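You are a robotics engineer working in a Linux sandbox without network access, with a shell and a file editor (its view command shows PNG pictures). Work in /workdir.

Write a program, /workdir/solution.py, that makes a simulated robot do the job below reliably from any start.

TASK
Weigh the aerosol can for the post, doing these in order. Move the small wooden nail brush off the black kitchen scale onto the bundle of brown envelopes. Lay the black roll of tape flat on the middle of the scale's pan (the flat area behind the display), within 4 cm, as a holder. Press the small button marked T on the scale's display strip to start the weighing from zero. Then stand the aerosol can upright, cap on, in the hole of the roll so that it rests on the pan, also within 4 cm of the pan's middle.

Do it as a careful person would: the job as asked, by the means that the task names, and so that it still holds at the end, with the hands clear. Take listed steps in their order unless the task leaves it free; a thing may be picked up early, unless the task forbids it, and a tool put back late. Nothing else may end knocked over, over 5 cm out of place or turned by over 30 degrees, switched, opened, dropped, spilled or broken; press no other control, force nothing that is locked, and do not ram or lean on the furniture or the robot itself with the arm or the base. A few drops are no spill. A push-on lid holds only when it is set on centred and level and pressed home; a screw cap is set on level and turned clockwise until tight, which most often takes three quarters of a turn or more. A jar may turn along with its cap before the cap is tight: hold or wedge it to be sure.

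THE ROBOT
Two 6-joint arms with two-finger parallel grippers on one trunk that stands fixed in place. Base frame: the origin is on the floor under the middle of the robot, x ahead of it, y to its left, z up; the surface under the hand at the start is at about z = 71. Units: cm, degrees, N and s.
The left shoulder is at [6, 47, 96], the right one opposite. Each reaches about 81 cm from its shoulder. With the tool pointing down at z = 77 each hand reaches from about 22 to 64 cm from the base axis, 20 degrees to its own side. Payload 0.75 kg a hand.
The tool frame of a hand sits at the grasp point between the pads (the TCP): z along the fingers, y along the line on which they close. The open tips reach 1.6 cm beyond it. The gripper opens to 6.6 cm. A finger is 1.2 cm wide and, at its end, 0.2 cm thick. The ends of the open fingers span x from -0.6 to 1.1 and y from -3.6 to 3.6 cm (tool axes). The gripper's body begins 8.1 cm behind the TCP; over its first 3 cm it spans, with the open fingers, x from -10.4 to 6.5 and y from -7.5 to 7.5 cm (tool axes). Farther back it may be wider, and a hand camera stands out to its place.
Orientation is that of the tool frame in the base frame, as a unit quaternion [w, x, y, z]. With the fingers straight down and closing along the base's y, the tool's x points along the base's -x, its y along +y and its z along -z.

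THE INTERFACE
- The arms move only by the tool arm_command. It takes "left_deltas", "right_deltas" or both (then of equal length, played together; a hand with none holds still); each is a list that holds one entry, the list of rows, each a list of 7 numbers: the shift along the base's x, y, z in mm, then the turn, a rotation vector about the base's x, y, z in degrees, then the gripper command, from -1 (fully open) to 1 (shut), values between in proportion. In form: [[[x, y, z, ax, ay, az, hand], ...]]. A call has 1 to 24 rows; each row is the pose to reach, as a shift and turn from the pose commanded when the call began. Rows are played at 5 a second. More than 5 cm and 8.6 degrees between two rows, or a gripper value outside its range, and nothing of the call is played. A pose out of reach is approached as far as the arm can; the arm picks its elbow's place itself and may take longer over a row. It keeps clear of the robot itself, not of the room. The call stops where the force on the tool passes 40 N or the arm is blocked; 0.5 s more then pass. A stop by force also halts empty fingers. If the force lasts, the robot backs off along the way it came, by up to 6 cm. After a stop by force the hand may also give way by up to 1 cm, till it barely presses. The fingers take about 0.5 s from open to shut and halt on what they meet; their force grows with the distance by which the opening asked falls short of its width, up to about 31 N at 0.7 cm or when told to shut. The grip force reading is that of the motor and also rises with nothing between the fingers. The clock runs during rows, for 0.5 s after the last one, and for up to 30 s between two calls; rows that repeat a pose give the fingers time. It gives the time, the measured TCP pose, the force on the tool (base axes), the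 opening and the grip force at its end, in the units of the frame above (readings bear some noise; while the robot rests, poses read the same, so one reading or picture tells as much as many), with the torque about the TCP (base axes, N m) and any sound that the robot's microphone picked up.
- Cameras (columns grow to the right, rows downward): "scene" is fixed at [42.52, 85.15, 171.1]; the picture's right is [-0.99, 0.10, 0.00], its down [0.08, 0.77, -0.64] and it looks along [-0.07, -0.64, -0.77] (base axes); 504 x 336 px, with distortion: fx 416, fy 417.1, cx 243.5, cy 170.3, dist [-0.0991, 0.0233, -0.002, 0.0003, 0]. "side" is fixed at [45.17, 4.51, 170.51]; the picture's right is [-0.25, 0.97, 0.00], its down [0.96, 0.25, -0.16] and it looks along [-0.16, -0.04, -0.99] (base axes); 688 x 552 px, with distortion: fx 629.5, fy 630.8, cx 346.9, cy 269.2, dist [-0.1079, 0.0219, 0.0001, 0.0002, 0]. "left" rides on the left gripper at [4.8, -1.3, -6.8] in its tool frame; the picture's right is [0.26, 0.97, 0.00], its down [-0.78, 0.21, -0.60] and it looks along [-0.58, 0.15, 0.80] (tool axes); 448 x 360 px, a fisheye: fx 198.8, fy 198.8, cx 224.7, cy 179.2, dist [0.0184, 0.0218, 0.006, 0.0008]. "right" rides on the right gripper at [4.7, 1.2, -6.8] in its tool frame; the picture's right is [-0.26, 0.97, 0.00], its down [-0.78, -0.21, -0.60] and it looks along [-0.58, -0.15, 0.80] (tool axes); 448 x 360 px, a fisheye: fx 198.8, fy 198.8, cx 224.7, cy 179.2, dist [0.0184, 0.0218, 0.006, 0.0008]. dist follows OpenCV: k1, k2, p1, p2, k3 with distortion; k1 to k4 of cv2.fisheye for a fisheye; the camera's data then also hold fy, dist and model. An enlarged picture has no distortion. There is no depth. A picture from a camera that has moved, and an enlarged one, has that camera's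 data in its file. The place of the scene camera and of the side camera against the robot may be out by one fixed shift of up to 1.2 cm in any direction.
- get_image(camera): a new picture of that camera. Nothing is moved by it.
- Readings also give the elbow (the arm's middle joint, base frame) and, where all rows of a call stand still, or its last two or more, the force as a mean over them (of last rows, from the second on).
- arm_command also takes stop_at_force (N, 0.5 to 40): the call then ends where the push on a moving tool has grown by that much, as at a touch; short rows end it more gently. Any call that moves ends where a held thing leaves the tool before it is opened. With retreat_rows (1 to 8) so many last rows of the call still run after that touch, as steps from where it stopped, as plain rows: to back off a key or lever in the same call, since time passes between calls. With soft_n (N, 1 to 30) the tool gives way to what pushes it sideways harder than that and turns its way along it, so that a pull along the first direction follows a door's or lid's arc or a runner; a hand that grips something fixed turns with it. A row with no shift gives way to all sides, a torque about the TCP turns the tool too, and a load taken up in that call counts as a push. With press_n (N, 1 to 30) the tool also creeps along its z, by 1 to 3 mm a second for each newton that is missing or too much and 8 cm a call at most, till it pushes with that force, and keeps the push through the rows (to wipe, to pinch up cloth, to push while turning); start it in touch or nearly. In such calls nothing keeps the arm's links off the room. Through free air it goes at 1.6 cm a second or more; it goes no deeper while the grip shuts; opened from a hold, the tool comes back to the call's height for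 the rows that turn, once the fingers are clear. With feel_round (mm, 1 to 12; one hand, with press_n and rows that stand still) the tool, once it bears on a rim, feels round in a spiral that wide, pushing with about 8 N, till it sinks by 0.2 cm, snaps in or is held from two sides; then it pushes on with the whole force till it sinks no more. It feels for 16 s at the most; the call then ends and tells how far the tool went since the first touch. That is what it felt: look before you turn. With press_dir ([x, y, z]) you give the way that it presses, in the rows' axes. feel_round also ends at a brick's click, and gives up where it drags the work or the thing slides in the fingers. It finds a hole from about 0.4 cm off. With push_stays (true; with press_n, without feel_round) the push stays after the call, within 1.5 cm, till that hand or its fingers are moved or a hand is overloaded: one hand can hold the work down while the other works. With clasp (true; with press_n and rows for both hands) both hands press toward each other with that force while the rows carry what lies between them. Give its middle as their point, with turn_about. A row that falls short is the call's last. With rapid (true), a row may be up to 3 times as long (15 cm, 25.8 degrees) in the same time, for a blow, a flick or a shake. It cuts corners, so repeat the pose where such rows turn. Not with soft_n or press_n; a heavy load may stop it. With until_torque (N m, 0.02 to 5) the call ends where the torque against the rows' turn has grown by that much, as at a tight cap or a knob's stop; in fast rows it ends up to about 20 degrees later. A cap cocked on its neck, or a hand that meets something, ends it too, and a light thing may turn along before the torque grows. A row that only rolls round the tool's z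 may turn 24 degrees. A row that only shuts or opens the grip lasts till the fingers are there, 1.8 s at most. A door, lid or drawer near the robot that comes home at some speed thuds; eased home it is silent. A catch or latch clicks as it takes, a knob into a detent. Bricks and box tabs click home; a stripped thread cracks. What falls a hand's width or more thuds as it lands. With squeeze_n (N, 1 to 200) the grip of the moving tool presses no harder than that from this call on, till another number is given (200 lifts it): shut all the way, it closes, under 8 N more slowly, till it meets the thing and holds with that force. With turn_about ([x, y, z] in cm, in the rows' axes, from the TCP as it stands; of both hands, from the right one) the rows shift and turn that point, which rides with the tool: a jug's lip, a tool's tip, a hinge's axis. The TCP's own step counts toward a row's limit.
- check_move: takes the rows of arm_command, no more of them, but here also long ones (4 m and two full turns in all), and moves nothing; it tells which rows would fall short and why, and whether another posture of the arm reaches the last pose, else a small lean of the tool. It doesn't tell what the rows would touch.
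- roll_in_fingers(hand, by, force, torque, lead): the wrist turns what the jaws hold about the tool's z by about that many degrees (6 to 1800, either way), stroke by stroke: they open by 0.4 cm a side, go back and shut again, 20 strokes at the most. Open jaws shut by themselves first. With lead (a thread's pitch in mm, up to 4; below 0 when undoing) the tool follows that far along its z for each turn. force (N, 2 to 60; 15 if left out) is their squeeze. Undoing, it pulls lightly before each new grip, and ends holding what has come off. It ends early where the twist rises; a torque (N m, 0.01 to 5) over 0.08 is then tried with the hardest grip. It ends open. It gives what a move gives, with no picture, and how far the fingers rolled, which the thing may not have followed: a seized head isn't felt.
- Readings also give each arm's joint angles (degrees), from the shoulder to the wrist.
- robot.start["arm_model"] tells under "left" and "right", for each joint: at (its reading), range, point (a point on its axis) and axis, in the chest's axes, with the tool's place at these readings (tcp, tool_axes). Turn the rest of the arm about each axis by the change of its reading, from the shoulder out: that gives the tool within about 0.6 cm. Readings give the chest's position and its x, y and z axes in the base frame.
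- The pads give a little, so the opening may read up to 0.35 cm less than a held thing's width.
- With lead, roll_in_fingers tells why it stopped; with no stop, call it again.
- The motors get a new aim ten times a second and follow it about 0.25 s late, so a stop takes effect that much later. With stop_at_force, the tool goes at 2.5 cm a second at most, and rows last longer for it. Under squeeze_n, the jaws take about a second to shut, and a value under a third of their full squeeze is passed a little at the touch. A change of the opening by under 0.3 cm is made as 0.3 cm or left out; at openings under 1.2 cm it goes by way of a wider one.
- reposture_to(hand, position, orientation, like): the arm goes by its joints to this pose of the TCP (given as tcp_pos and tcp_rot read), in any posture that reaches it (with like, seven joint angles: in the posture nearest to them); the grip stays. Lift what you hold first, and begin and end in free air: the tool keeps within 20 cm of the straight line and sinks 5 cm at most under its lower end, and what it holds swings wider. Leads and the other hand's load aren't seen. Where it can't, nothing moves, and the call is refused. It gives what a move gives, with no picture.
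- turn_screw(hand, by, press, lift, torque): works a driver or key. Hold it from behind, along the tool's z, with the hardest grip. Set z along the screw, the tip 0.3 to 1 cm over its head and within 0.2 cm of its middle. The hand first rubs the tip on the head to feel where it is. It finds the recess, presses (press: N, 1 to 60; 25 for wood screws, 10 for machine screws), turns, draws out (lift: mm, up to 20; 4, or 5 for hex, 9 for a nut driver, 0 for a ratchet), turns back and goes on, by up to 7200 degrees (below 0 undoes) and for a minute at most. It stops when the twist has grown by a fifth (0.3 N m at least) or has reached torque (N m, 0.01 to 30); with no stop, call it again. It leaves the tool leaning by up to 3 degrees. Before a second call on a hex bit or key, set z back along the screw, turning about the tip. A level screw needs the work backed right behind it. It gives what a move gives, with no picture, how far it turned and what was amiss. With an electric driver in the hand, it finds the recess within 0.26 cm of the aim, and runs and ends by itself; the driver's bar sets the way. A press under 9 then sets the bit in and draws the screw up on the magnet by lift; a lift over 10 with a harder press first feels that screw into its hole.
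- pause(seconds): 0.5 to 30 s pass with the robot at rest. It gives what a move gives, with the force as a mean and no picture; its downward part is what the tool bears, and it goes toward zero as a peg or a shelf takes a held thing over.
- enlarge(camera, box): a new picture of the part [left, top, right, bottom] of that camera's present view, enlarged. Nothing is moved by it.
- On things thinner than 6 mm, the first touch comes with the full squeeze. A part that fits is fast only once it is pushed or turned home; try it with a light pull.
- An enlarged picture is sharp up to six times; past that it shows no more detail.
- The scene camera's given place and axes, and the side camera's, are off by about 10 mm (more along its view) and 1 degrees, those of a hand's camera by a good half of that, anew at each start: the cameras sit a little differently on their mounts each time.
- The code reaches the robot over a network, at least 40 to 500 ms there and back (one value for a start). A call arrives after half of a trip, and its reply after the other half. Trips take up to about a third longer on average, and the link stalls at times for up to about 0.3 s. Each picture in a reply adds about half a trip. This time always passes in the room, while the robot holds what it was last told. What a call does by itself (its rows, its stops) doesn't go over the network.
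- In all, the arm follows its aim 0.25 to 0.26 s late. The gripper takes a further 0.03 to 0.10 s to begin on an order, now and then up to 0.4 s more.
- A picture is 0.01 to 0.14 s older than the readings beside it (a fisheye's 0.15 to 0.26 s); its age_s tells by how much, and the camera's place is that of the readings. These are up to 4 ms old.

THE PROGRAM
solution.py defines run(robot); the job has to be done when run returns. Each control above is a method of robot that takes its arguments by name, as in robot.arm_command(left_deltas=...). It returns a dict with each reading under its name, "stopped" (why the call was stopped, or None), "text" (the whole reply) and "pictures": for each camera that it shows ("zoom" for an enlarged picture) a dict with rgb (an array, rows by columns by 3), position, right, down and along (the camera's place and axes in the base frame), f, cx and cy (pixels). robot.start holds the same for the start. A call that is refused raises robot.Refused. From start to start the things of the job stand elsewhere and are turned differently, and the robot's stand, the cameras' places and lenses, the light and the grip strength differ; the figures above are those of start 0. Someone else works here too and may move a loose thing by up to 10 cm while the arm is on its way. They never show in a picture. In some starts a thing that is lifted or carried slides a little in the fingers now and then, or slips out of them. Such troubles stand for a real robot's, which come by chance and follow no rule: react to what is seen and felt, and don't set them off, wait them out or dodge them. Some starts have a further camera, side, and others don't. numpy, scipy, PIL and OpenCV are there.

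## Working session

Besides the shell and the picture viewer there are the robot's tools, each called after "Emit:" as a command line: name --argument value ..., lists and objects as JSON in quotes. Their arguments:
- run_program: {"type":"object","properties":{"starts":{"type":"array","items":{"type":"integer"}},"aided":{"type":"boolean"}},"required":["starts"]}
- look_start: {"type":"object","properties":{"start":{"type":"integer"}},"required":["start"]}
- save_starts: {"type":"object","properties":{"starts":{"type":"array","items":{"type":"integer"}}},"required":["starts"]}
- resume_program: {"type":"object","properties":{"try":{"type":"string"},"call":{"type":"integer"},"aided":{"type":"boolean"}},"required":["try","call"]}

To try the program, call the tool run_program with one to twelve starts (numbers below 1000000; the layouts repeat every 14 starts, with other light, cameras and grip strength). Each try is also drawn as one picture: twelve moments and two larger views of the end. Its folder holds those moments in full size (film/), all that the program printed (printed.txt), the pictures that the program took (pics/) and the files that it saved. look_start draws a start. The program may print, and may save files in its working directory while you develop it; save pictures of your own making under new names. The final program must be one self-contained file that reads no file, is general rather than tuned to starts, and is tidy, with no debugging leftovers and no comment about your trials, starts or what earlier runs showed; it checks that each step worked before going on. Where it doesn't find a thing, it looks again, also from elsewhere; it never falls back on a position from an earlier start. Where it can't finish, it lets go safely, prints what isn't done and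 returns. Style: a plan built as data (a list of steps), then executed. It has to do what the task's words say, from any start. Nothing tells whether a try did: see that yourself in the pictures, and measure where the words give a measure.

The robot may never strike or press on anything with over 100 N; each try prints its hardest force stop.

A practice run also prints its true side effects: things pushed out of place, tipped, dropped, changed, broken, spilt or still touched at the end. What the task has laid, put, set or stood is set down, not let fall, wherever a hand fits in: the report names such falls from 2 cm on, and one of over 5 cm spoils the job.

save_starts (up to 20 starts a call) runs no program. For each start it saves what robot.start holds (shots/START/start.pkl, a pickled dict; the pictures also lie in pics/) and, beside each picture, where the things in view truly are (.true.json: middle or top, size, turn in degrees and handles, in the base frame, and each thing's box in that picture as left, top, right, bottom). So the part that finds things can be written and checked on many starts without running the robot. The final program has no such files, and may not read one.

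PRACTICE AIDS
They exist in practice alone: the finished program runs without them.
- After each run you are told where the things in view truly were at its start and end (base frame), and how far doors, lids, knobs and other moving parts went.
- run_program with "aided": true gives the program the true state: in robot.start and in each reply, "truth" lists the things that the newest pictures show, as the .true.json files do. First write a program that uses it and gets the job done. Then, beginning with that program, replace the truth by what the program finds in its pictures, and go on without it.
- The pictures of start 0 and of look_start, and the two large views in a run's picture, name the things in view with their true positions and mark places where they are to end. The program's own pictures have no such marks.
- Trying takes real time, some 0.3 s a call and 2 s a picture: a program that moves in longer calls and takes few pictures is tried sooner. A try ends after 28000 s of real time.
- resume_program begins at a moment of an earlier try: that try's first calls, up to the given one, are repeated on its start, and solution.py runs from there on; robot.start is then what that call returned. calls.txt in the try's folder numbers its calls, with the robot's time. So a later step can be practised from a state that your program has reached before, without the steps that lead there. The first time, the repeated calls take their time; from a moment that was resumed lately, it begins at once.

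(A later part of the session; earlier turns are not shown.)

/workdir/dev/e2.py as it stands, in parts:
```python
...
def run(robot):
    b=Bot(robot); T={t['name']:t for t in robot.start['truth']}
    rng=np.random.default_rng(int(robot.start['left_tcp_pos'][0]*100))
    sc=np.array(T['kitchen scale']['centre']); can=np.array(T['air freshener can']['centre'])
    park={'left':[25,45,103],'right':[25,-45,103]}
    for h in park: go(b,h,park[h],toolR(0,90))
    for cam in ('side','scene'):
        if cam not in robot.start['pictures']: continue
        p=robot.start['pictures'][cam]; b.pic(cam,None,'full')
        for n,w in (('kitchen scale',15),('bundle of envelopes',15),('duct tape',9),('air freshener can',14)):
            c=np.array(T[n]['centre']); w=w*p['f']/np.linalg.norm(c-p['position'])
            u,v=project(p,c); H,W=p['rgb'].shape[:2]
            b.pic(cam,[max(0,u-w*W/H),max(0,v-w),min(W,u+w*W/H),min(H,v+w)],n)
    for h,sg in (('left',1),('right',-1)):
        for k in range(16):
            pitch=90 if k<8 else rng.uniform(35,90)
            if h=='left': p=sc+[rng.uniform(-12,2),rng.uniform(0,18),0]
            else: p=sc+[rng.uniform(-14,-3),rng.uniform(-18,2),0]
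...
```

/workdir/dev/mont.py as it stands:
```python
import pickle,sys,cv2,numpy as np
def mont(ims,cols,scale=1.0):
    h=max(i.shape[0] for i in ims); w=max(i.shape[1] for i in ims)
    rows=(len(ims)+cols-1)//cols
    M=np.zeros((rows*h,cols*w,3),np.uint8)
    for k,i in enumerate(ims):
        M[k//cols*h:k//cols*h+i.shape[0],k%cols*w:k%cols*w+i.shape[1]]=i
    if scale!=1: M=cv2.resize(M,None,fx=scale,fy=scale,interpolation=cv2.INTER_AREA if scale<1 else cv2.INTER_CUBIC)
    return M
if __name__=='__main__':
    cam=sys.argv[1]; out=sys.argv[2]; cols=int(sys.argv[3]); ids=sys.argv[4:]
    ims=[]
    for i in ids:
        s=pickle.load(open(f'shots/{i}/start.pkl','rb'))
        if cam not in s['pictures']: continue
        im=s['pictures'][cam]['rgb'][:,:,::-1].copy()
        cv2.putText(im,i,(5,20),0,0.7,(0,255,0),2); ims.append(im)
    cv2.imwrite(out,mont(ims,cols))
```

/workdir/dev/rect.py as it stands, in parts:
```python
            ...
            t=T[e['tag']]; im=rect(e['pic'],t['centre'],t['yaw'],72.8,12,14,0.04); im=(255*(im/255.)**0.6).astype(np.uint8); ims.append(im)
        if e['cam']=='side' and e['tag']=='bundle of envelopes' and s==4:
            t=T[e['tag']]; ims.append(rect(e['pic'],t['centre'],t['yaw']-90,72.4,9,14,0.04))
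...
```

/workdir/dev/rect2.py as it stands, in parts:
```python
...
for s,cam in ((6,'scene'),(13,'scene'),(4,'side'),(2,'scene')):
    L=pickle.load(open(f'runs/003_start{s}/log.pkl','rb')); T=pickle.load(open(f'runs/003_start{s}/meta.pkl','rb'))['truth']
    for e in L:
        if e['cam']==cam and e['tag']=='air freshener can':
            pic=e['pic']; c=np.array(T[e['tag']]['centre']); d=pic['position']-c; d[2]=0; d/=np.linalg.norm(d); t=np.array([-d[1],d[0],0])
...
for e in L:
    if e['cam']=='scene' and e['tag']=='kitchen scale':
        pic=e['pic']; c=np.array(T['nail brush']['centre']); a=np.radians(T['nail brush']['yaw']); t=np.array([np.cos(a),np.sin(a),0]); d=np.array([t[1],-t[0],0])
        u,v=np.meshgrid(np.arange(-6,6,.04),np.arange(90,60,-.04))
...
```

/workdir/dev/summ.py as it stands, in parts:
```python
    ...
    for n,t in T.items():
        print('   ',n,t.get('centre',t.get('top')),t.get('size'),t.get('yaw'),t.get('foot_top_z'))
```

View /workdir/view/a.png

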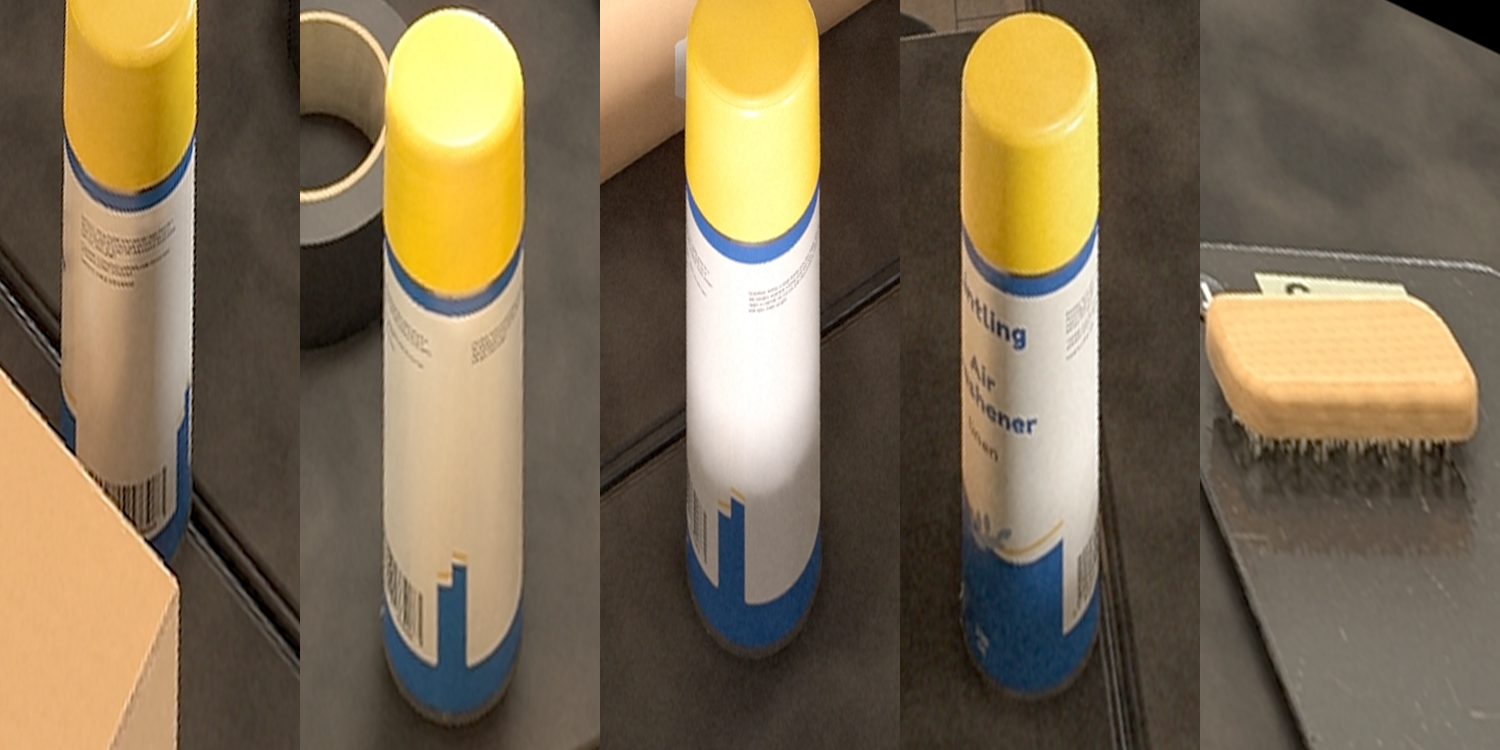

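```bash
cd /workdir; mkdir -p src; cat > src/a_geometry.py <<'E'
"""Weigh the aerosol can: clear the scale, lay the tape roll on it, tare, stand the can in the roll.

The things are found by fitting edge models of them to the pictures.  One filter holds their
places together with the errors of the cameras and of the arms, so that every move is aimed
at what was last seen.  Units: cm, degrees, N; poses are 4 x 4 matrices in the base frame.
"""
import math
from collections import namedtuple

import cv2
import numpy as np
from scipy.spatial.transform import Rotation

TABLE = 71.0
UP = np.array([0.0, 0.0, 1.0])
HANDS = ("left", "right")


# ---------------------------------------------------------------- geometry

def unit(v):
    v = np.asarray(v, float)
    return v / (np.linalg.norm(v, axis=-1, keepdims=True) + 1e-12)


def turn(vector):
    """The rotation matrix of a rotation vector in degrees."""
    return cv2.Rodrigues(np.radians(np.asarray(vector, float)))[0]


def turn_of(matrix):
    return Rotation.from_matrix(matrix).as_rotvec(degrees=True)


def pose(place=(0, 0, 0), axes=np.eye(3)):
    result = np.eye(4)
    result[:3, :3], result[:3, 3] = axes, place
    return result


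def flat_pose(x, y, z, yaw):
    return pose((x, y, z), turn(UP * yaw))


def moved(frame, shift=(0, 0, 0), twist=(0, 0, 0)):
    """The frame shifted, and turned about its own origin, along the base's axes."""
    return pose(frame[:3, 3] + shift, turn(twist) @ frame[:3, :3])


def inverse(frame):
    return pose(-frame[:3, 3] @ frame[:3, :3], frame[:3, :3].T)


def to_base(frame, points):
    return np.asarray(points, float) @ frame[:3, :3].T + frame[:3, 3]


def to_local(frame, points):
    return (np.asarray(points, float) - frame[:3, 3]) @ frame[:3, :3]


def bearing(vector):
    return math.degrees(math.atan2(vector[1], vector[0]))


def level(angle):
    """The horizontal unit vector with this bearing."""
    return np.array([math.cos(math.radians(angle)), math.sin(math.radians(angle)), 0.0])


def between(a, b):
    return math.degrees(math.acos(np.clip(unit(a) @ unit(b), -1, 1)))


def apart(a, b):
    """The horizontal distance of two points."""
    return math.hypot(a[0] - b[0], a[1] - b[1])


def wrap(angle, period=360):
    return (angle + period / 2) % period - period / 2


E
cat > src/b_shapes.py <<'E'
# ---------------------------------------------------------------- what the things look like
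# A thing's frame sits in the middle of its foot.  An outline is a set of points on edges, each
# with the edge's direction, the way out of the surface that it bounds, and the picture channel
# that drops along that way (SHADE: the brightness steps either way).

BRIGHT, WARM, YELLOW, BLUE, SHADE = range(5)
Outline = namedtuple("Outline", "points along out channel weight")

SCALE_TOP, PAN, BUTTON, DISPLAY = 1.8, (0.0, 1.8, 1.8), (5.5, -8.5, 2.1), (0.0, -8.48, 1.8)
BRUSH_TOP, BRUSH_WIDTH = 3.4, 3.6
BUNDLE_TOP = 1.4
TAPE_TOP, TAPE_HOLE, TAPE_CORE, TAPE_RIM = 4.8, 3.8, 4.1, 5.75
CAN_RADIUS, CAN_TOP, CAP_FOOT = 2.85, 21.6, 16.5


def border(half_x, half_y, corner, pitch):
    """Points round a rounded rectangle, and the outward normals there."""
    points, normals = [], []
    for k in range(4):
        out, side = level(90 * k), level(90 * k + 90)
        reach, span = (half_x, half_y - corner) if k % 2 == 0 else (half_y, half_x - corner)
        count = math.ceil(2 * span / pitch)
        for i in range(count):
            points.append(out * reach + side * span * ((2 * i + 1) / count - 1))
            normals.append(out)
        count = round(corner * math.pi / 2 / pitch)
        for i in range(count):
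            normals.append(level(90 * (k + (i + 0.5) / count)))
            points.append(out * (reach - corner) + side * span + normals[-1] * corner)
    return np.array(points), np.array(normals)


def circle(radius, count):
    return border(radius, radius, radius, 2 * math.pi * radius / count)


def edge(points, along, out, channel, weight=1.0):
    count = len(points)
    return Outline(points, np.broadcast_to(along, points.shape), np.broadcast_to(out, points.shape),
                   np.full(count, channel), np.full(count, weight))


def join(*parts):
    return Outline(*(np.concatenate(field) for field in zip(*parts)))


def select(outline, keep):
    return Outline(*(field[keep] for field in outline))


def flat_edge(ring, middle, channel, weight=1.0, sense=1):
    points, normals = ring
    return edge(points + middle, np.cross(UP, normals), sense * normals, channel, weight)


def block_edge(ring, low, high, eye, channel):
    """The silhouette of a block: its foot on the sides that face the eye, else its top."""
    points, normals = ring
    facing = ((eye - points) * normals).sum(1) > 0
    return flat_edge(ring, np.where(facing, low, high)[:, None] * UP, channel)


def band_edge(radius, height, eye, near, out, channel, weight=1.0):
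    """The near or the far half of a circle round an upright cylinder."""
    points, normals = circle(radius, 28)
    facing = (unit((eye - points) * (1, 1, 0)) * normals).sum(1)
    part = edge(points + UP * height, np.cross(UP, normals), out(normals), channel, weight)
    return select(part, facing > 0.3 if near else facing < -0.1)


def flank_edge(radius, low, high, count, eye, channel, weight=1.0):
    """The two straight silhouettes of an upright cylinder."""
    swing = math.degrees(math.acos(radius / max(apart(eye, (0, 0)), radius)))
    heights = np.linspace(low, high, count)[:, None] * UP
    normals = (level(bearing(eye) + swing), level(bearing(eye) - swing))
    return join(*(edge(heights + radius * normal, UP, normal, channel, weight) for normal in normals))


SCALE_OUTLINE = join(
    flat_edge(border(8.5, 11.0, 2.2, 1.5), UP * 1.7, SHADE, 0.5),
    flat_edge(border(3.0, 1.2, 0.0, 0.6), DISPLAY, BRIGHT),
    flat_edge(border(2.05, 0.3, 0.0, 0.7), (0.0, 9.1, SCALE_TOP), BRIGHT, 0.7),
    flat_edge(circle(0.3, 4), BUTTON, BRIGHT, 0.7))
TAPE_OUTLINE = join(
    flat_edge(circle(TAPE_CORE, 36), UP * TAPE_TOP, WARM),
    flat_edge(circle(TAPE_HOLE, 36), UP * TAPE_TOP, WARM, 0.7, -1),
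    flat_edge(circle(TAPE_RIM, 36), UP * TAPE_TOP, SHADE, 0.5))
BRUSH_RING = border(4.7, 1.77, 1.3, 0.55)
BUNDLE_RING = border(11.1, 5.6, 0.0, 1.2)


def can_outline(eye):
    return join(
        flank_edge(2.8, CAP_FOOT + 0.3, 20.6, 7, eye, YELLOW),
        flank_edge(CAN_RADIUS, 5.5, 15.0, 14, eye, SHADE),
        flank_edge(CAN_RADIUS, 0.8, 3.5, 4, eye, BLUE, 0.5),
        band_edge(2.6, CAN_TOP - 0.1, eye, eye[2] < CAN_TOP, lambda n: UP, YELLOW),
        band_edge(CAN_RADIUS, CAP_FOOT, eye, True, lambda n: -UP, YELLOW),
        band_edge(CAN_RADIUS, CAP_FOOT - 0.95, eye, True, lambda n: UP, BRIGHT),
        band_edge(CAN_RADIUS, 0.45, eye, True, lambda n: -UP, BLUE, 0.5))


# height: where most of the outline lies; period: the turn after which it looks the same (0: any)
Shape = namedtuple("Shape", "outline height period")
SHAPES = {
    "scale": Shape(lambda eye: SCALE_OUTLINE, SCALE_TOP, 360),
    "bundle": Shape(lambda eye: block_edge(BUNDLE_RING, 0.2, BUNDLE_TOP, eye, WARM), 1.0, 180),
    "brush": Shape(lambda eye: block_edge(BRUSH_RING, 1.6, BRUSH_TOP - 0.25, eye, WARM), 2.6, 180),
    "tape": Shape(lambda eye: TAPE_OUTLINE, TAPE_TOP, 0),
    "can": Shape(can_outline, 16.0, 0),
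}


E
cat > src/c_vision.py <<'E'
# ---------------------------------------------------------------- finding things in one picture

CLEAR_STEP = np.array([0.10, 7.0, 10.0, 2.5, 0.035])   # per channel: a slope that half convinces
Sighting = namedtuple("Sighting", "pose points pixels normals sigma support seen")


class View:
    """A picture, its lens, and the pose from which it is believed to be taken."""

    def __init__(self, picture):
        self.picture = picture
        self.rgb = picture["rgb"].astype(np.float32)
        axes = np.column_stack([picture[key] for key in ("right", "down", "along")])
        self.pose = self.given = pose(picture["position"], Rotation.from_matrix(axes).as_matrix())
        red, green, blue = cv2.split(self.rgb)
        light = np.log((red + green + blue) / 3 + 12)
        planes = (light, red - blue, np.minimum(red, green) - blue, blue - red, light)
        self.planes = [cv2.GaussianBlur(plane, (0, 0), 0.8) for plane in planes]
        self.free = np.ones(light.shape, np.uint8)
        if picture.get("model") == "fisheye":
            rows, columns = np.indices(light.shape)
            self.free[np.hypot(columns - picture["cx"], rows - picture["cy"]) > 216] = 0

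    def lens(self, points):
        """Pixels of points that are given in the camera's frame."""
        picture, k = self.picture, self.picture.get("dist")
        x, y, z = np.moveaxis(points, -1, 0)
        if picture.get("model") == "fisheye":
            radius = np.hypot(x, y) + 1e-9
            angle = np.minimum(np.arctan2(radius, z), 1.6)
            a2 = angle * angle
            gain = angle * (1 + a2 * (k[0] + a2 * (k[1] + a2 * (k[2] + a2 * k[3])))) / radius
            x, y = x * gain, y * gain
        else:
            x, y = x / np.maximum(z, 1e-2), y / np.maximum(z, 1e-2)
            if k is not None:
                r2 = np.minimum(x * x + y * y, 1.5)
                gain = 1 + r2 * (k[0] + r2 * (k[1] + r2 * k[4]))
                x, y = (x * gain + 2 * k[2] * x * y + k[3] * (r2 + 2 * x * x),
                        y * gain + 2 * k[3] * x * y + k[2] * (r2 + 2 * y * y))
        return np.stack([picture["f"] * x + picture["cx"],
                         picture.get("fy", picture["f"]) * y + picture["cy"]], -1)

    def project(self, points):
        return self.lens(to_local(self.pose, points))

    def shows(self, pixels):
        return sample(self.free, pixels, cv2.BORDER_CONSTANT) > 0


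def sample(plane, pixels, beyond=cv2.BORDER_REPLICATE):
    """The plane's values at an array of pixel positions."""
    grid = np.clip(pixels, -9, 9999).astype(np.float32)
    grid = grid.reshape(-1, pixels.shape[-2], 2)
    values = cv2.remap(plane, grid, None, cv2.INTER_LINEAR, borderMode=beyond)
    return values.reshape(pixels.shape[:-1] + plane.shape[2:])


def conviction(slope, channel):
    """How surely (0 to 1) a drop of this size is an edge."""
    slope = np.where(channel == SHADE, np.abs(slope), np.maximum(slope, 0)) / CLEAR_STEP[channel]
    return slope * slope / (1 + slope * slope)


def trace(view, outline, frame):
    """An outline in the picture: pixels, outward unit normals and pixels per cm."""
    pixels, ahead, outside = (view.project(to_base(frame, outline.points + 0.05 * step))
                              for step in (0, outline.along, outline.out))
    normals = unit(ahead - pixels)[:, ::-1] * (1, -1)
    normals *= np.where(((outside - pixels) * normals).sum(1) < 0, -1, 1)[:, None]
    density = view.picture["f"] / np.linalg.norm(to_base(frame, outline.points) - view.pose[:3, 3], axis=1)
    return pixels, normals, density


def nearest_edges(view, outline, pixels, normals, density, reach):
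    """For each outline point the offset (pixels) of the best edge within reach (cm), and its worth."""
    window = np.clip(reach * density, 2.0, 40.0)
    steps = np.arange(-math.ceil(window.max()) - 2, math.ceil(window.max()) + 2.1, 0.5)
    slope = np.zeros((len(pixels), len(steps) - 2), np.float32)
    for channel in np.unique(outline.channel):
        rows = outline.channel == channel
        spread = (normals[rows, ::-1] * (1, -1) * np.clip(0.08 * density[rows], 0.7, 2.5)[:, None])[:, None]
        line = pixels[rows, None] + normals[rows, None] * steps[:, None]
        profile = sum(sample(view.planes[channel], line + k * spread) for k in range(-2, 3)) / 5
        slope[rows] = profile[:, :-2] - profile[:, 2:]
    channel = outline.channel[:, None]
    size = np.where(channel == SHADE, np.abs(slope), slope)
    steps, before, middle, after = steps[2:-2], size[:, :-2], size[:, 1:-1], size[:, 2:]
    worth = conviction(middle, channel) * (middle >= np.maximum(before, after)) * (middle > 0)
    worth *= np.abs(steps) <= window[:, None]
    liking = worth * np.abs(middle) ** 0.3 * np.exp(-0.7 * (steps / window[:, None]) ** 2)
    best = (np.arange(len(pixels)), liking.argmax(1))
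    bend = np.minimum(before[best] - 2 * middle[best] + after[best], -1e-6)
    return steps[best[1]] + np.clip(0.25 * (before[best] - after[best]) / bend, -0.25, 0.25), worth[best]


def fit(view, outline_of, guess, doubt, reaches=(1.2, 0.9, 0.6, 0.4, 0.25, 0.15), visible=None):
    """Pull an outline onto the picture's edges.  doubt: how far off the guess may be (3 cm, 3 degrees)."""
    doubt, change = np.asarray(doubt, float), np.zeros(6)
    for reach in reaches:
        frame = moved(guess, change[:3], change[3:])
        whole = outline_of(to_local(frame, view.pose[:3, 3]))
        keep = view.shows(view.project(to_base(frame, whole.points)))
        if visible is not None:
            keep &= visible(to_base(frame, whole.points))
        if keep.sum() < 10:
            return None
        outline = select(whole, keep)
        pixels, normals, density = trace(view, outline, frame)
        offsets, worth = nearest_edges(view, outline, pixels, normals, density, reach)
        found = pixels + normals * offsets[:, None]
        sigma = np.hypot(0.5, 0.04 * density)
        slopes = np.column_stack([
            ((view.project(to_base(moved(frame, step[:3], step[3:]), outline.points)) - pixels) * normals).sum(1)
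            for step in 0.01 * np.eye(6)]) / 0.01
        step, miss = np.zeros(6), offsets
        for slack in (reach, reach / 2, reach / 3, reach / 4):
            trust = worth * outline.weight / (1 + (miss / np.hypot(sigma, slack * density)) ** 2) ** 2
            weighted = slopes.T * trust / np.hypot(sigma, reach * density / 2) ** 2
            step = np.linalg.solve(weighted @ slopes + np.diag(doubt ** -2.0), weighted @ offsets - change / doubt ** 2)
            miss = offsets - slopes @ step
        change += step
    trust = worth * outline.weight / (1 + (miss / (3 * sigma)) ** 2) ** 2
    good = trust > 0.15
    return Sighting(moved(guess, change[:3], change[3:]), outline.points[good], found[good], normals[good],
                    (sigma / np.sqrt(trust + 1e-9))[good], trust.sum() / outline.weight.sum(),
                    outline.weight.sum() / whole.weight.sum())


def peaks(score, count, spacing):
    """The cells (row, column) of a map's best local maxima."""
    summit = (score >= cv2.dilate(score, np.ones((spacing, spacing), np.uint8))) & (score > 0.15)
    cells = np.argwhere(summit)
    return [tuple(cell) for cell in cells[np.argsort(-score[summit])[:count]]]


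def search_flat(view, outline_of, height, attitudes, area, count=3, cell=0.25, slack=3):
    """Likely poses of a low thing.  attitudes: its possible poses at x = y = 0; area: x0, y0, x1, y1."""
    margin = round(15 / cell)
    xs, ys = (np.arange(area[k] - 15, area[k + 2] + 15, cell) for k in (0, 1))
    pixels = view.project(np.stack(np.broadcast_arrays(xs[None], ys[:, None], height), -1))
    free = cv2.erode(view.shows(pixels).astype(np.uint8), np.ones((3, 3), np.uint8)).astype(np.float32)
    maps, slopes = {}, {}

    def evidence(channel, way):
        if channel not in slopes:
            plane = cv2.GaussianBlur(sample(view.planes[channel], pixels), (0, 0), 0.6)
            slopes[channel] = [cv2.Sobel(plane, cv2.CV_32F, *order) / -8 for order in ((1, 0), (0, 1))]
        if (channel, way) not in maps:
            (sx, sy), (c, s, _) = slopes[channel], level(way * 22.5)
            aligned = (sx * c + sy * s) ** 2 / (sx * sx + sy * sy + 1e-9)
            sure = (conviction(sx * c + sy * s, channel) * aligned ** 2 * free).astype(np.float32)
            sure = cv2.dilate(sure, cv2.getStructuringElement(cv2.MORPH_ELLIPSE, (2 * slack - 1,) * 2))
            sure = cv2.GaussianBlur(np.maximum(sure, 0.2 * (1 - free)), (0, 0), slack / 2)
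            maps[channel, way] = np.ascontiguousarray(sure[::2, ::2])
        return maps[channel, way]

    rows, columns = (len(ys) + 1) // 2 - margin, (len(xs) + 1) // 2 - margin
    scores = np.zeros((len(attitudes), rows, columns), np.float32)
    for score, attitude in zip(scores, attitudes):
        outline = outline_of(to_local(attitude, UP * 500))
        offsets = np.round(to_base(attitude, outline.points)[:, :2] / cell / 2).astype(int) + margin // 2
        outward = outline.out @ attitude[:3, :3].T
        for (i, j), out, channel, weight in zip(offsets, outward, outline.channel, outline.weight):
            score += weight * evidence(channel, round(bearing(out) / 22.5) % 16)[j:j + rows, i:i + columns]
        score /= outline.weight.sum()
    return [moved(attitudes[scores[:, j, i].argmax()], (xs[2 * i + margin], ys[2 * j + margin], 0))
            for j, i in peaks(scores.max(0), count, 5)]


def search_standing_can(view, foot, area, count=3):
    """Likely poses of the upright can: a yellow cap over a paler, less yellow body."""
    xs, ys = (np.arange(area[k], area[k + 2], 0.5) for k in (0, 1))
    grid = np.stack(np.broadcast_arrays(xs[None], ys[:, None], foot), -1)
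    toward = unit((view.pose[:3, 3] - grid) * (1, 1, 0))
    red, green, blue = cv2.split(cv2.GaussianBlur(view.rgb, (0, 0), 1.0))
    yellow = np.clip((2 * np.minimum(red, green) - red - blue) / (red + 40) / 0.25, 0, 1) * view.free
    pale = np.clip(np.minimum(blue, green) / 90, 0, 1) * (1 - yellow) * view.free
    navy = np.clip((blue - red) / 20, 0, 1) * view.free

    def share(plane, sides, heights):
        return np.mean([sample(plane, view.project(
            grid + np.cross(UP, toward) * side + toward * math.sqrt(max(0, 8 - side * side)) + UP * height),
            cv2.BORDER_CONSTANT) for side in sides for height in heights], 0)

    cap = share(yellow, (-2, 0, 2), (17.3, 19, 20.8)) - share(yellow, (-3.9, 3.9), (17.5, 20))
    body = share(pale, (-2, 0, 2), (7, 11, 14.5)) - 0.4 * share(pale, (-3.9, 3.9), (7, 13))
    score = (cap * (0.6 + 0.3 * body + 0.2 * share(navy, (-1.5, 1.5), (1.0, 2.0, 16.0)))).astype(np.float32)
    return [pose(grid[cell]) for cell in peaks(score, count, 5)]


E
cat > dev/t_err.py <<'E'
import sys,pickle,time,json
exec(open('src/a_geometry.py').read()+open('src/b_shapes.py').read()+open('src/c_vision.py').read())
sys.path.insert(0,'dev')
from mont import mont
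NAMES={'scale':'kitchen scale','bundle':'bundle of envelopes','brush':'nail brush','tape':'duct tape','can':'air freshener can'}
def truth_poses(T):
    return {k:flat_pose(*T[n]['centre'][:2],T[n]['foot_top_z'][0],T[n]['yaw']) for k,n in NAMES.items() if n in T}
def find(view,name,P,r=9):
    sh=SHAPES[name]; x,y,z=P[:3,3]; area=(x-r,y-r,x+r,y+r)
    if name=='can': c=search_standing_can(view,z,area)
    else:
        c=search_flat(view,sh.outline,z+sh.height,[flat_pose(0,0,z,a) for a in (np.arange(0,sh.period,6) if sh.period else [0])],area)
    res=[fit(view,sh.outline,g,(1,1,1.5,4,4,6)) for g in c]; res=[s for s in res if s]
    return max(res,key=lambda s:s.support*min(1,s.seen+.3)) if res else None
def draw(view,S,sc=1):
    im=cv2.resize(view.picture['rgb'][:,:,::-1],None,fx=sc,fy=sc); im=(255*(im/255.)**0.7).astype(np.uint8).copy(); y=15
    for n,s in S.items():
        if s is None: continue
        for p in s.pixels: cv2.circle(im,tuple(np.round((p+.5)*sc-.5).astype(int)),1,(0,255,0) if s.support>0.45 else (0,0,255),-1)
        cv2.putText(im,f'{n} {s.support:.2f} {s.seen:.2f}',(5,y),0,.45,(0,255,255),1); y+=14
    return im
if __name__=='__main__':
    s=sys.argv[1]; L=pickle.load(open(f'runs/003_start{s}/log.pkl','rb')); TP=truth_poses(pickle.load(open(f'runs/003_start{s}/meta.pkl','rb'))['truth'])
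    ims=[]
    for i in map(int,sys.argv[2:]):
        t=time.time(); v=View(L[i]['pic']); S={n:find(v,n,P) for n,P in TP.items()}; print(i,L[i]['tag'],time.time()-t)
        ims.append(draw(v,S,600/v.rgb.shape[1]))
    cv2.imwrite('view/a.png',mont(ims,3))
E
python3 dev/t_err.py 4 5 10 12 31 38 45
```

```text
5 full 0.17442584037780762
10 left0 0.15382599830627441
12 left2 0.1499779224395752
31 right0 0.18567252159118652
38 shut 0.1390361785888672
45 right9 0.16367387771606445
```

View /workdir/view/a.png

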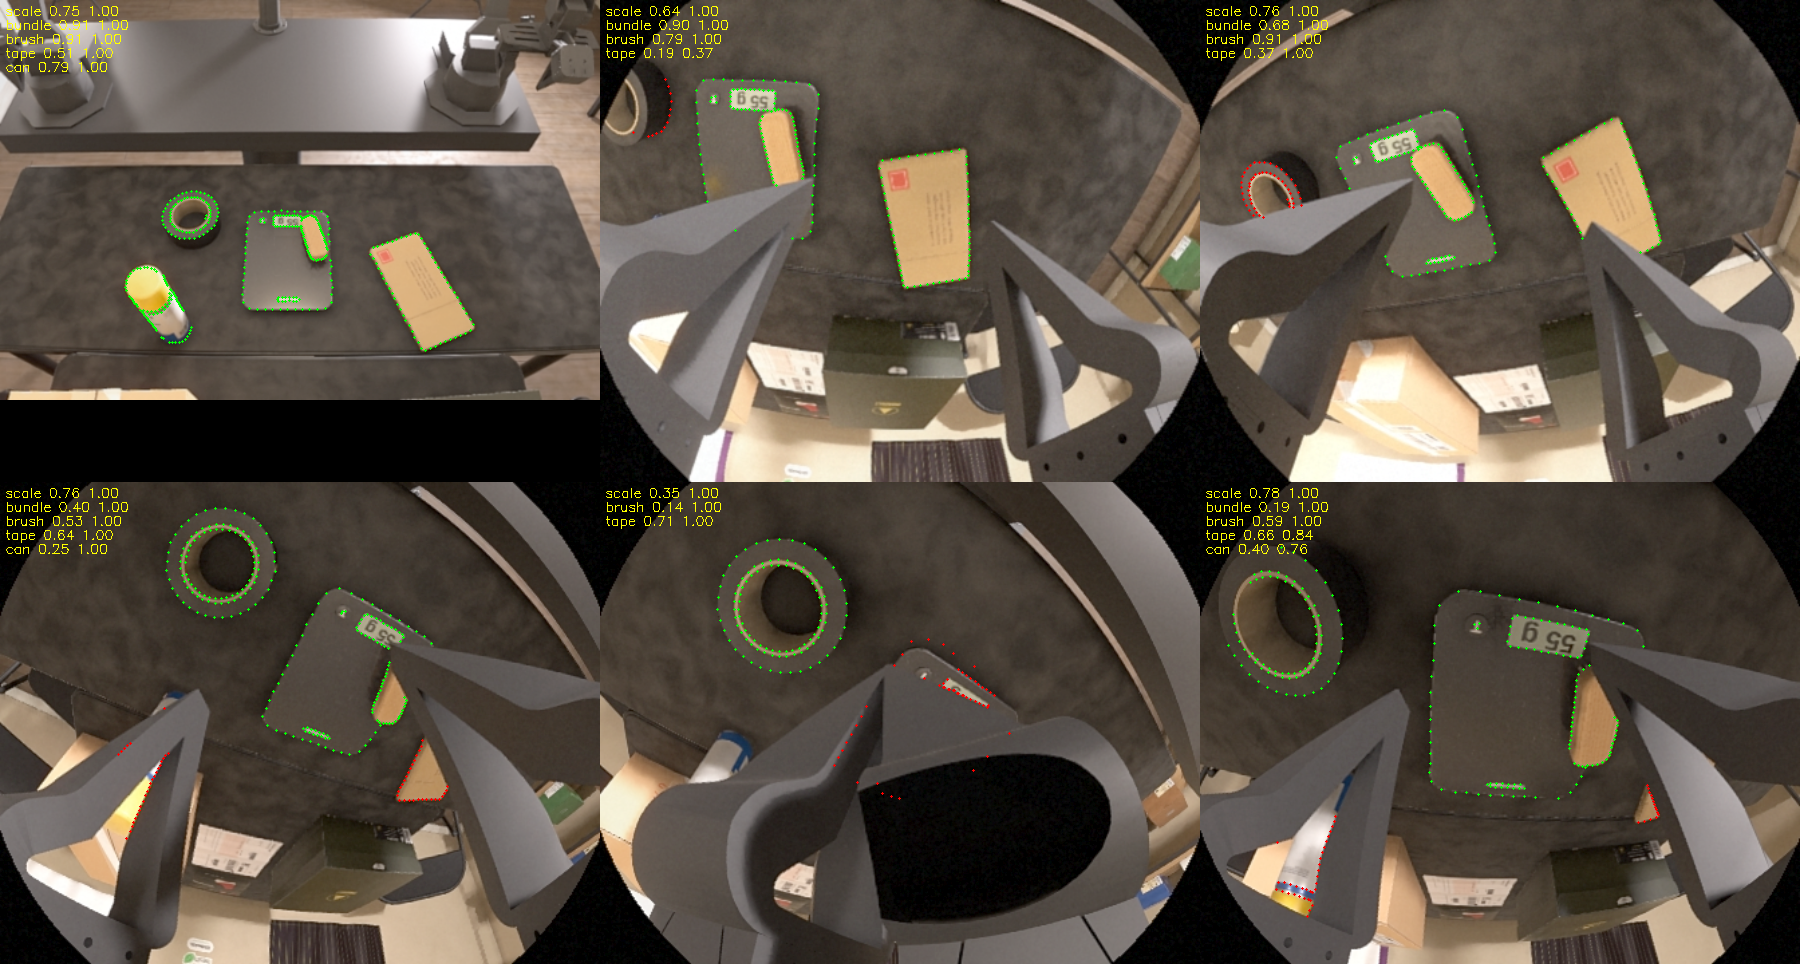

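```bash
cd /workdir; cat > dev/t_err2.py <<'E'
exec(open('dev/t_err.py').read().split("if __name__")[0])
from scipy.optimize import least_squares
D={}
for s in (2,3,4,6,13):
    L=pickle.load(open(f'runs/003_start{s}/log.pkl','rb')); M=pickle.load(open(f'runs/003_start{s}/meta.pkl','rb')); TP=truth_poses(M['truth'])
    D[s]=[]
    for i,e in enumerate(L):
        if e['tag'].startswith('fing') or e['tag'] in('half','shut'): continue
        v=View(e['pic']); S={n:find(v,n,P) for n,P in TP.items()}; S={n:x for n,x in S.items() if x and x.support>0.55 and x.seen>.6}
        if not S: continue
        def res(d):
            v.pose=moved(v.given,d[:3],d[3:]); return np.concatenate([((v.project(to_base(TP[n],x.points))-x.pixels)*x.normals).sum(1)/x.sigma for n,x in S.items()]+[d/[3,3,3,8,8,8]])
        r=least_squares(res,np.zeros(6)); r=least_squares(res,r.x,loss='soft_l1'); sd=np.sqrt(np.diag(np.linalg.inv(r.jac.T@r.jac)))
        D[s].append(dict(i=i,cam=e['cam'],tag=e['tag'],d=r.x,sd=sd,H=r.jac.T@r.jac,rms=np.sqrt(np.mean(r.fun**2)),S={n:tuple(x) for n,x in S.items()},given=v.given,state=e['state']))
pickle.dump(D,open('dev/err.pkl','wb'))
np.set_printoptions(precision=1,suppress=True,linewidth=200)
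for s in (4,13):
    for e in D[s]:
        if e['cam'] in HANDS:
            h=e['cam']; tcp=np.array(e['state'][h+'_tcp_pos']); T=moved(e['given'],e['d'][:3],e['d'][3:])@inverse(e['given'])
            print(s,e['tag'],'dtcp',to_base(T,tcp)-tcp,'rot',e['d'][3:],f"sd {e['sd'][3:].max():.1f} rms {e['rms']:.1f}",np.round(e['state'][h+'_joint angles']).astype(int)[[0,1,3,4,5,6]])
        elif e['tag']=='full': print(s,e['cam'],e['d'],e['rms'])
E
python3 dev/t_err2.py
```

```text
4 side [ -1.4 -11.7  -0.4   6.2  -1.    3.1] 59.38442206680886
4 scene [-0.5 -4.9 -2.4  2.1  0.  -2.3] 53.2033520330162
4 left0 dtcp [-18.6  -9.7 -28.9] rot [-19.1 -72.8  41.7] sd 5.3 rms 56.9 [ 43   4 100   0  76  43]
4 left1 dtcp [-5.3 -2.6 -0.4] rot [ 9.2 -9.2  5.1] sd 3.1 rms 74.0 [ 43  11 104   0  64  60]
4 left2 dtcp [-1.9 -2.1 -0.7] rot [ 9.  -3.1 -2.3] sd 1.3 rms 57.4 [48 12 91  0 77 24]
4 left3 dtcp [-14.6   1.6 -22.2] rot [ -40.7 -111.5   62.1] sd 1.2 rms 57.3 [44 36 55  0 89 59]
4 left4 dtcp [ -1.7 -10.   -0.1] rot [31.2 -1.6 -2.3] sd 0.9 rms 83.0 [46 37 59  1 87  8]
4 left5 dtcp [ -9.3  -4.2 -10.4] rot [ -6.8 -25.   21.9] sd 0.7 rms 83.1 [ 40  20  90   1  70 -10]
4 left6 dtcp [  4.9 -15.8   5.5] rot [36.9 14.8 -1.1] sd 0.6 rms 48.3 [51 18 86 -2 77 42]
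4 left7 dtcp [-4.6 -5.5 -2. ] rot [16.  -9.5  1.6] sd 2.2 rms 69.4 [44  8 99  2 73  4]
4 left8 dtcp [-0.7 -1.5  1.5] rot [9.8 2.4 1.9] sd 0.4 rms 56.9 [ 54  16  97 -11  49  30]
4 left9 dtcp [ 0.2  0.7 -1. ] rot [ 2.7  0.5 -2.6] sd 0.2 rms 0.7 [49 27 97  4 30 -6]
4 left11 dtcp [-0.5 -0.4 -0.4] rot [6.7 0.2 0.5] sd 0.9 rms 69.4 [51 24 92 -3 58 27]
4 left12 dtcp [ 0.1  0.6 -1. ] rot [ 2.9  0.6 -2.4] sd 0.2 rms 1.0 [ 46  22 100   2  30  -2]
4 left13 dtcp [ -7.7 -10.5   1.2] rot [ 5.3  0.8 25.6] sd 4.3 rms 0.9 [ 54   1 126 -82   6  86]
4 left15 dtcp [ 0.1  1.  -0.8] rot [ 1.9  1.  -3. ] sd 0.2 rms 0.6 [53 34 70  0 73 -1]
4 right0 dtcp [ 0.6 -3.1 -2.7] rot [10.4 -0.2  0.7] sd 0.4 rms 1.7 [56 26 68  0 86 15]
4 right1 dtcp [ 0.7 -0.9 -0.3] rot [ 3.3 -0.1  0.9] sd 0.3 rms 4.2 [54 44 40  0 96 66]
4 right2 dtcp [ 1.2 -2.3 -1.3] rot [8.5 1.8 0.7] sd 0.3 rms 2.2 [58 34 69  0 80 42]
4 right3 dtcp [ 0.9 -1.2 -2. ] rot [7.2 0.2 1.5] sd 0.3 rms 25.6 [59 24 86  2 70 10]
4 right4 dtcp [ 0.7 -0.4 -0.4] rot [ 1.9 -0.6  0.8] sd 0.3 rms 4.5 [57 29 81 -2 70 76]
4 right5 dtcp [ 1.3 -2.4 -0.1] rot [8.1 2.6 1.2] sd 0.3 rms 2.2 [62 39 55  0 87 35]
4 right6 dtcp [ 0.8  0.4 -0.1] rot [ 0.5  0.7 -0.2] sd 0.2 rms 3.9 [62 39 63  0 78 74]
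4 right7 dtcp [ 0.9 -0.4 -0.9] rot [ 2.4 -0.3  0.7] sd 0.3 rms 4.9 [49 23 77  0 81 66]
4 right8 dtcp [ 1.  -0.8 -1.2] rot [4.4 0.1 0.5] sd 0.9 rms 41.8 [ 55  16  88 -14  59  42]
4 right9 dtcp [ 1.  -0.9  0.1] rot [5.9 2.6 0.7] sd 0.2 rms 2.8 [61 42 66  0 70 36]
4 right10 dtcp [ 0.2  1.1 -0.1] rot [ 0.6 -0.3 -0.7] sd 0.3 rms 33.2 [64 29 75 -4 62 14]
4 right11 dtcp [0.7 1.2 0.1] rot [0.  0.6 0. ] sd 0.2 rms 3.5 [57 32 68 -4 66 16]
4 right12 dtcp [ 1.2  0.2 -1.3] rot [5.  0.1 0.7] sd 0.2 rms 1.5 [ 57   8 125 -15  13  19]
4 right13 dtcp [ 1.1 -1.6 -2.8] rot [ 8.  -0.6  1.4] sd 0.3 rms 1.6 [ 58   7 102  -7  54  20]
4 right14 dtcp [ 4.8 -2.8  1.5] rot [3.1 9.8 7.8] sd 0.5 rms 31.5 [ 59  10 115 -59  17  71]
4 right15 dtcp [0.6 1.1 0.1] rot [ 0.7  0.3 -0.9] sd 0.4 rms 0.4 [59 21 96 -4 44 10]
13 side [-51.8  -5.8   6.7   2.8 -30.4   1.3] 74.86751385896635
13 scene [-8.  -6.3 -3.  -1.9  1.6 -8.7] 35.675985877885715
13 left0 dtcp [-12.7  -3.3  -2.2] rot [  4.9 -25.2   8.7] sd 1.6 rms 59.9 [39 22 74  0 84 38]
13 left1 dtcp [-14.3  -2.6  -5.1] rot [ -0.6 -32.2  15.4] sd 1.6 rms 60.4 [35 20 87  0 75 26]
13 left2 dtcp [  0.8 -12.6   1.1] rot [25.3  2.9 -4.5] sd 0.5 rms 58.2 [37 39 47  0 92 24]
13 left3 dtcp [ 0.2  0.7 -0.4] rot [-0.9  2.2  1.7] sd 0.3 rms 0.6 [45 38 76  0 67 54]
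13 left4 dtcp [-0.1  0.4 -0.2] rot [-0.1  1.6  0.8] sd 1.9 rms 0.2 [42 50 45  0 84 51]
13 left5 dtcp [-0.   0.6 -0.7] rot [-1.3  1.9  1.2] sd 0.6 rms 0.6 [48 24 79  1 79 39]
13 left6 dtcp [-5.7 -3.2  0.1] rot [  7.  -11.    2.1] sd 0.6 rms 59.0 [ 45  50  24   1 105  10]
13 left7 dtcp [-1.  -9.1  3.4] rot [22.4 -0.2  2.2] sd 0.6 rms 72.9 [37 32 67  0 83 31]
13 left8 dtcp [-6.7 -1.7 -4.7] rot [-8.7 -4.7 27. ] sd 0.5 rms 39.0 [ 33   9 127  68   7 -69]
13 left9 dtcp [-6.  -2.1 -5.7] rot [-10.5  -5.3  25.8] sd 0.8 rms 39.1 [ 34   8 127  55   6 -55]
13 left10 dtcp [-8.5 -7.   3.8] rot [ 14.5 -14.3   7.3] sd 0.6 rms 67.2 [ 35  18  82   3  72 -17]
13 left11 dtcp [-5.5 -3.9 -7.6] rot [ -0.6 -18.9   7.6] sd 0.9 rms 56.6 [38 21 87  0 69 -7]
13 left12 dtcp [-1.7 -0.4 -2.9] rot [-4.5 -1.6 10.4] sd 0.3 rms 40.8 [47 18 97  1 57 -6]
13 left13 dtcp [  1.9  -3.8 -28.3] rot [ -85.3 -156.4   19.1] sd 6.2 rms 52.0 [ 53  27  85 -22  49  48]
13 left14 dtcp [ 0.9  3.1 -0.6] rot [-4.2  6.7  6.2] sd 0.9 rms 24.4 [ 41  31  96  28  16 -36]
13 right0 dtcp [-0.3  2.9 -0.9] rot [-6.  -2.6 -3.1] sd 0.3 rms 14.3 [ 58  55  16  -1 109  57]
13 right1 dtcp [ 3.7 -9.1 -6.7] rot [27.3  7.1  0.5] sd 1.1 rms 7.5 [47 46 38  1 98 -1]
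13 right2 dtcp [-1.4  3.7 -0. ] rot [-7.  -5.4 -0.8] sd 0.4 rms 30.4 [ 48  55  16   1 108   1]
13 right3 dtcp [  6.   -7.8 -10.1] rot [26.7  8.4  2.8] sd 0.8 rms 6.0 [46 26 68  0 88 12]
13 right4 dtcp [ 0.5 -0.1 -0.5] rot [ 0.9 -0.2 -2.7] sd 0.4 rms 0.5 [ 60  54  16  -1 108  51]
13 right5 dtcp [ 0.5  0.1 -0.6] rot [ 0.7 -0.3 -2.9] sd 0.4 rms 0.5 [ 60  55  16  -1 108  52]
13 right6 dtcp [ 0.6  0.5 -0.5] rot [-1.7 -0.9 -4.6] sd 0.2 rms 14.0 [59 55 38  0 86 60]
13 right7 dtcp [ 0.7 -0.  -0.5] rot [ 0.8 -0.1 -3.1] sd 0.3 rms 0.5 [ 59  64  16   0 100  53]
13 right8 dtcp [ 0.4  0.  -0.2] rot [ 2.3  1.  -3.4] sd 0.2 rms 0.5 [ 55  22  99 -21  27  33]
13 right9 dtcp [-10.7   4.4 -26.8] rot [ -1.6 -53.2   0.6] sd 1.5 rms 50.7 [ 61  27  76 -28  49  49]
13 right10 dtcp [ 5.7  0.9 -2.1] rot [ 1.3 21.7 12.8] sd 3.8 rms 27.1 [ 60  37  72 -28  44  48]
13 right11 dtcp [ -6.9  -1.2 -25.1] rot [  1.3 -53.7   7.2] sd 1.8 rms 49.7 [ 58  26  80 -23  40  37]
13 right12 dtcp [-0.1  1.6 -0.9] rot [-2.  -0.6 -2.1] sd 0.3 rms 37.9 [ 70  25  83 -38  48  64]
13 right13 dtcp [-3.   0.7 -1.1] rot [ 1.6 -6.3 -7. ] sd 0.5 rms 38.4 [58 27 66 -1 65  7]
13 right14 dtcp [ 0.8 -0.7 -0.8] rot [ 4.   0.4 -2.3] sd 0.2 rms 10.1 [ 62  26  94 -30  43  64]
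13 right15 dtcp [ 13.9   6.9 -29.6] rot [38.8 -2.1 40.3] sd 3.0 rms 2.4 [ 59  15 107 -66  32  88]
```

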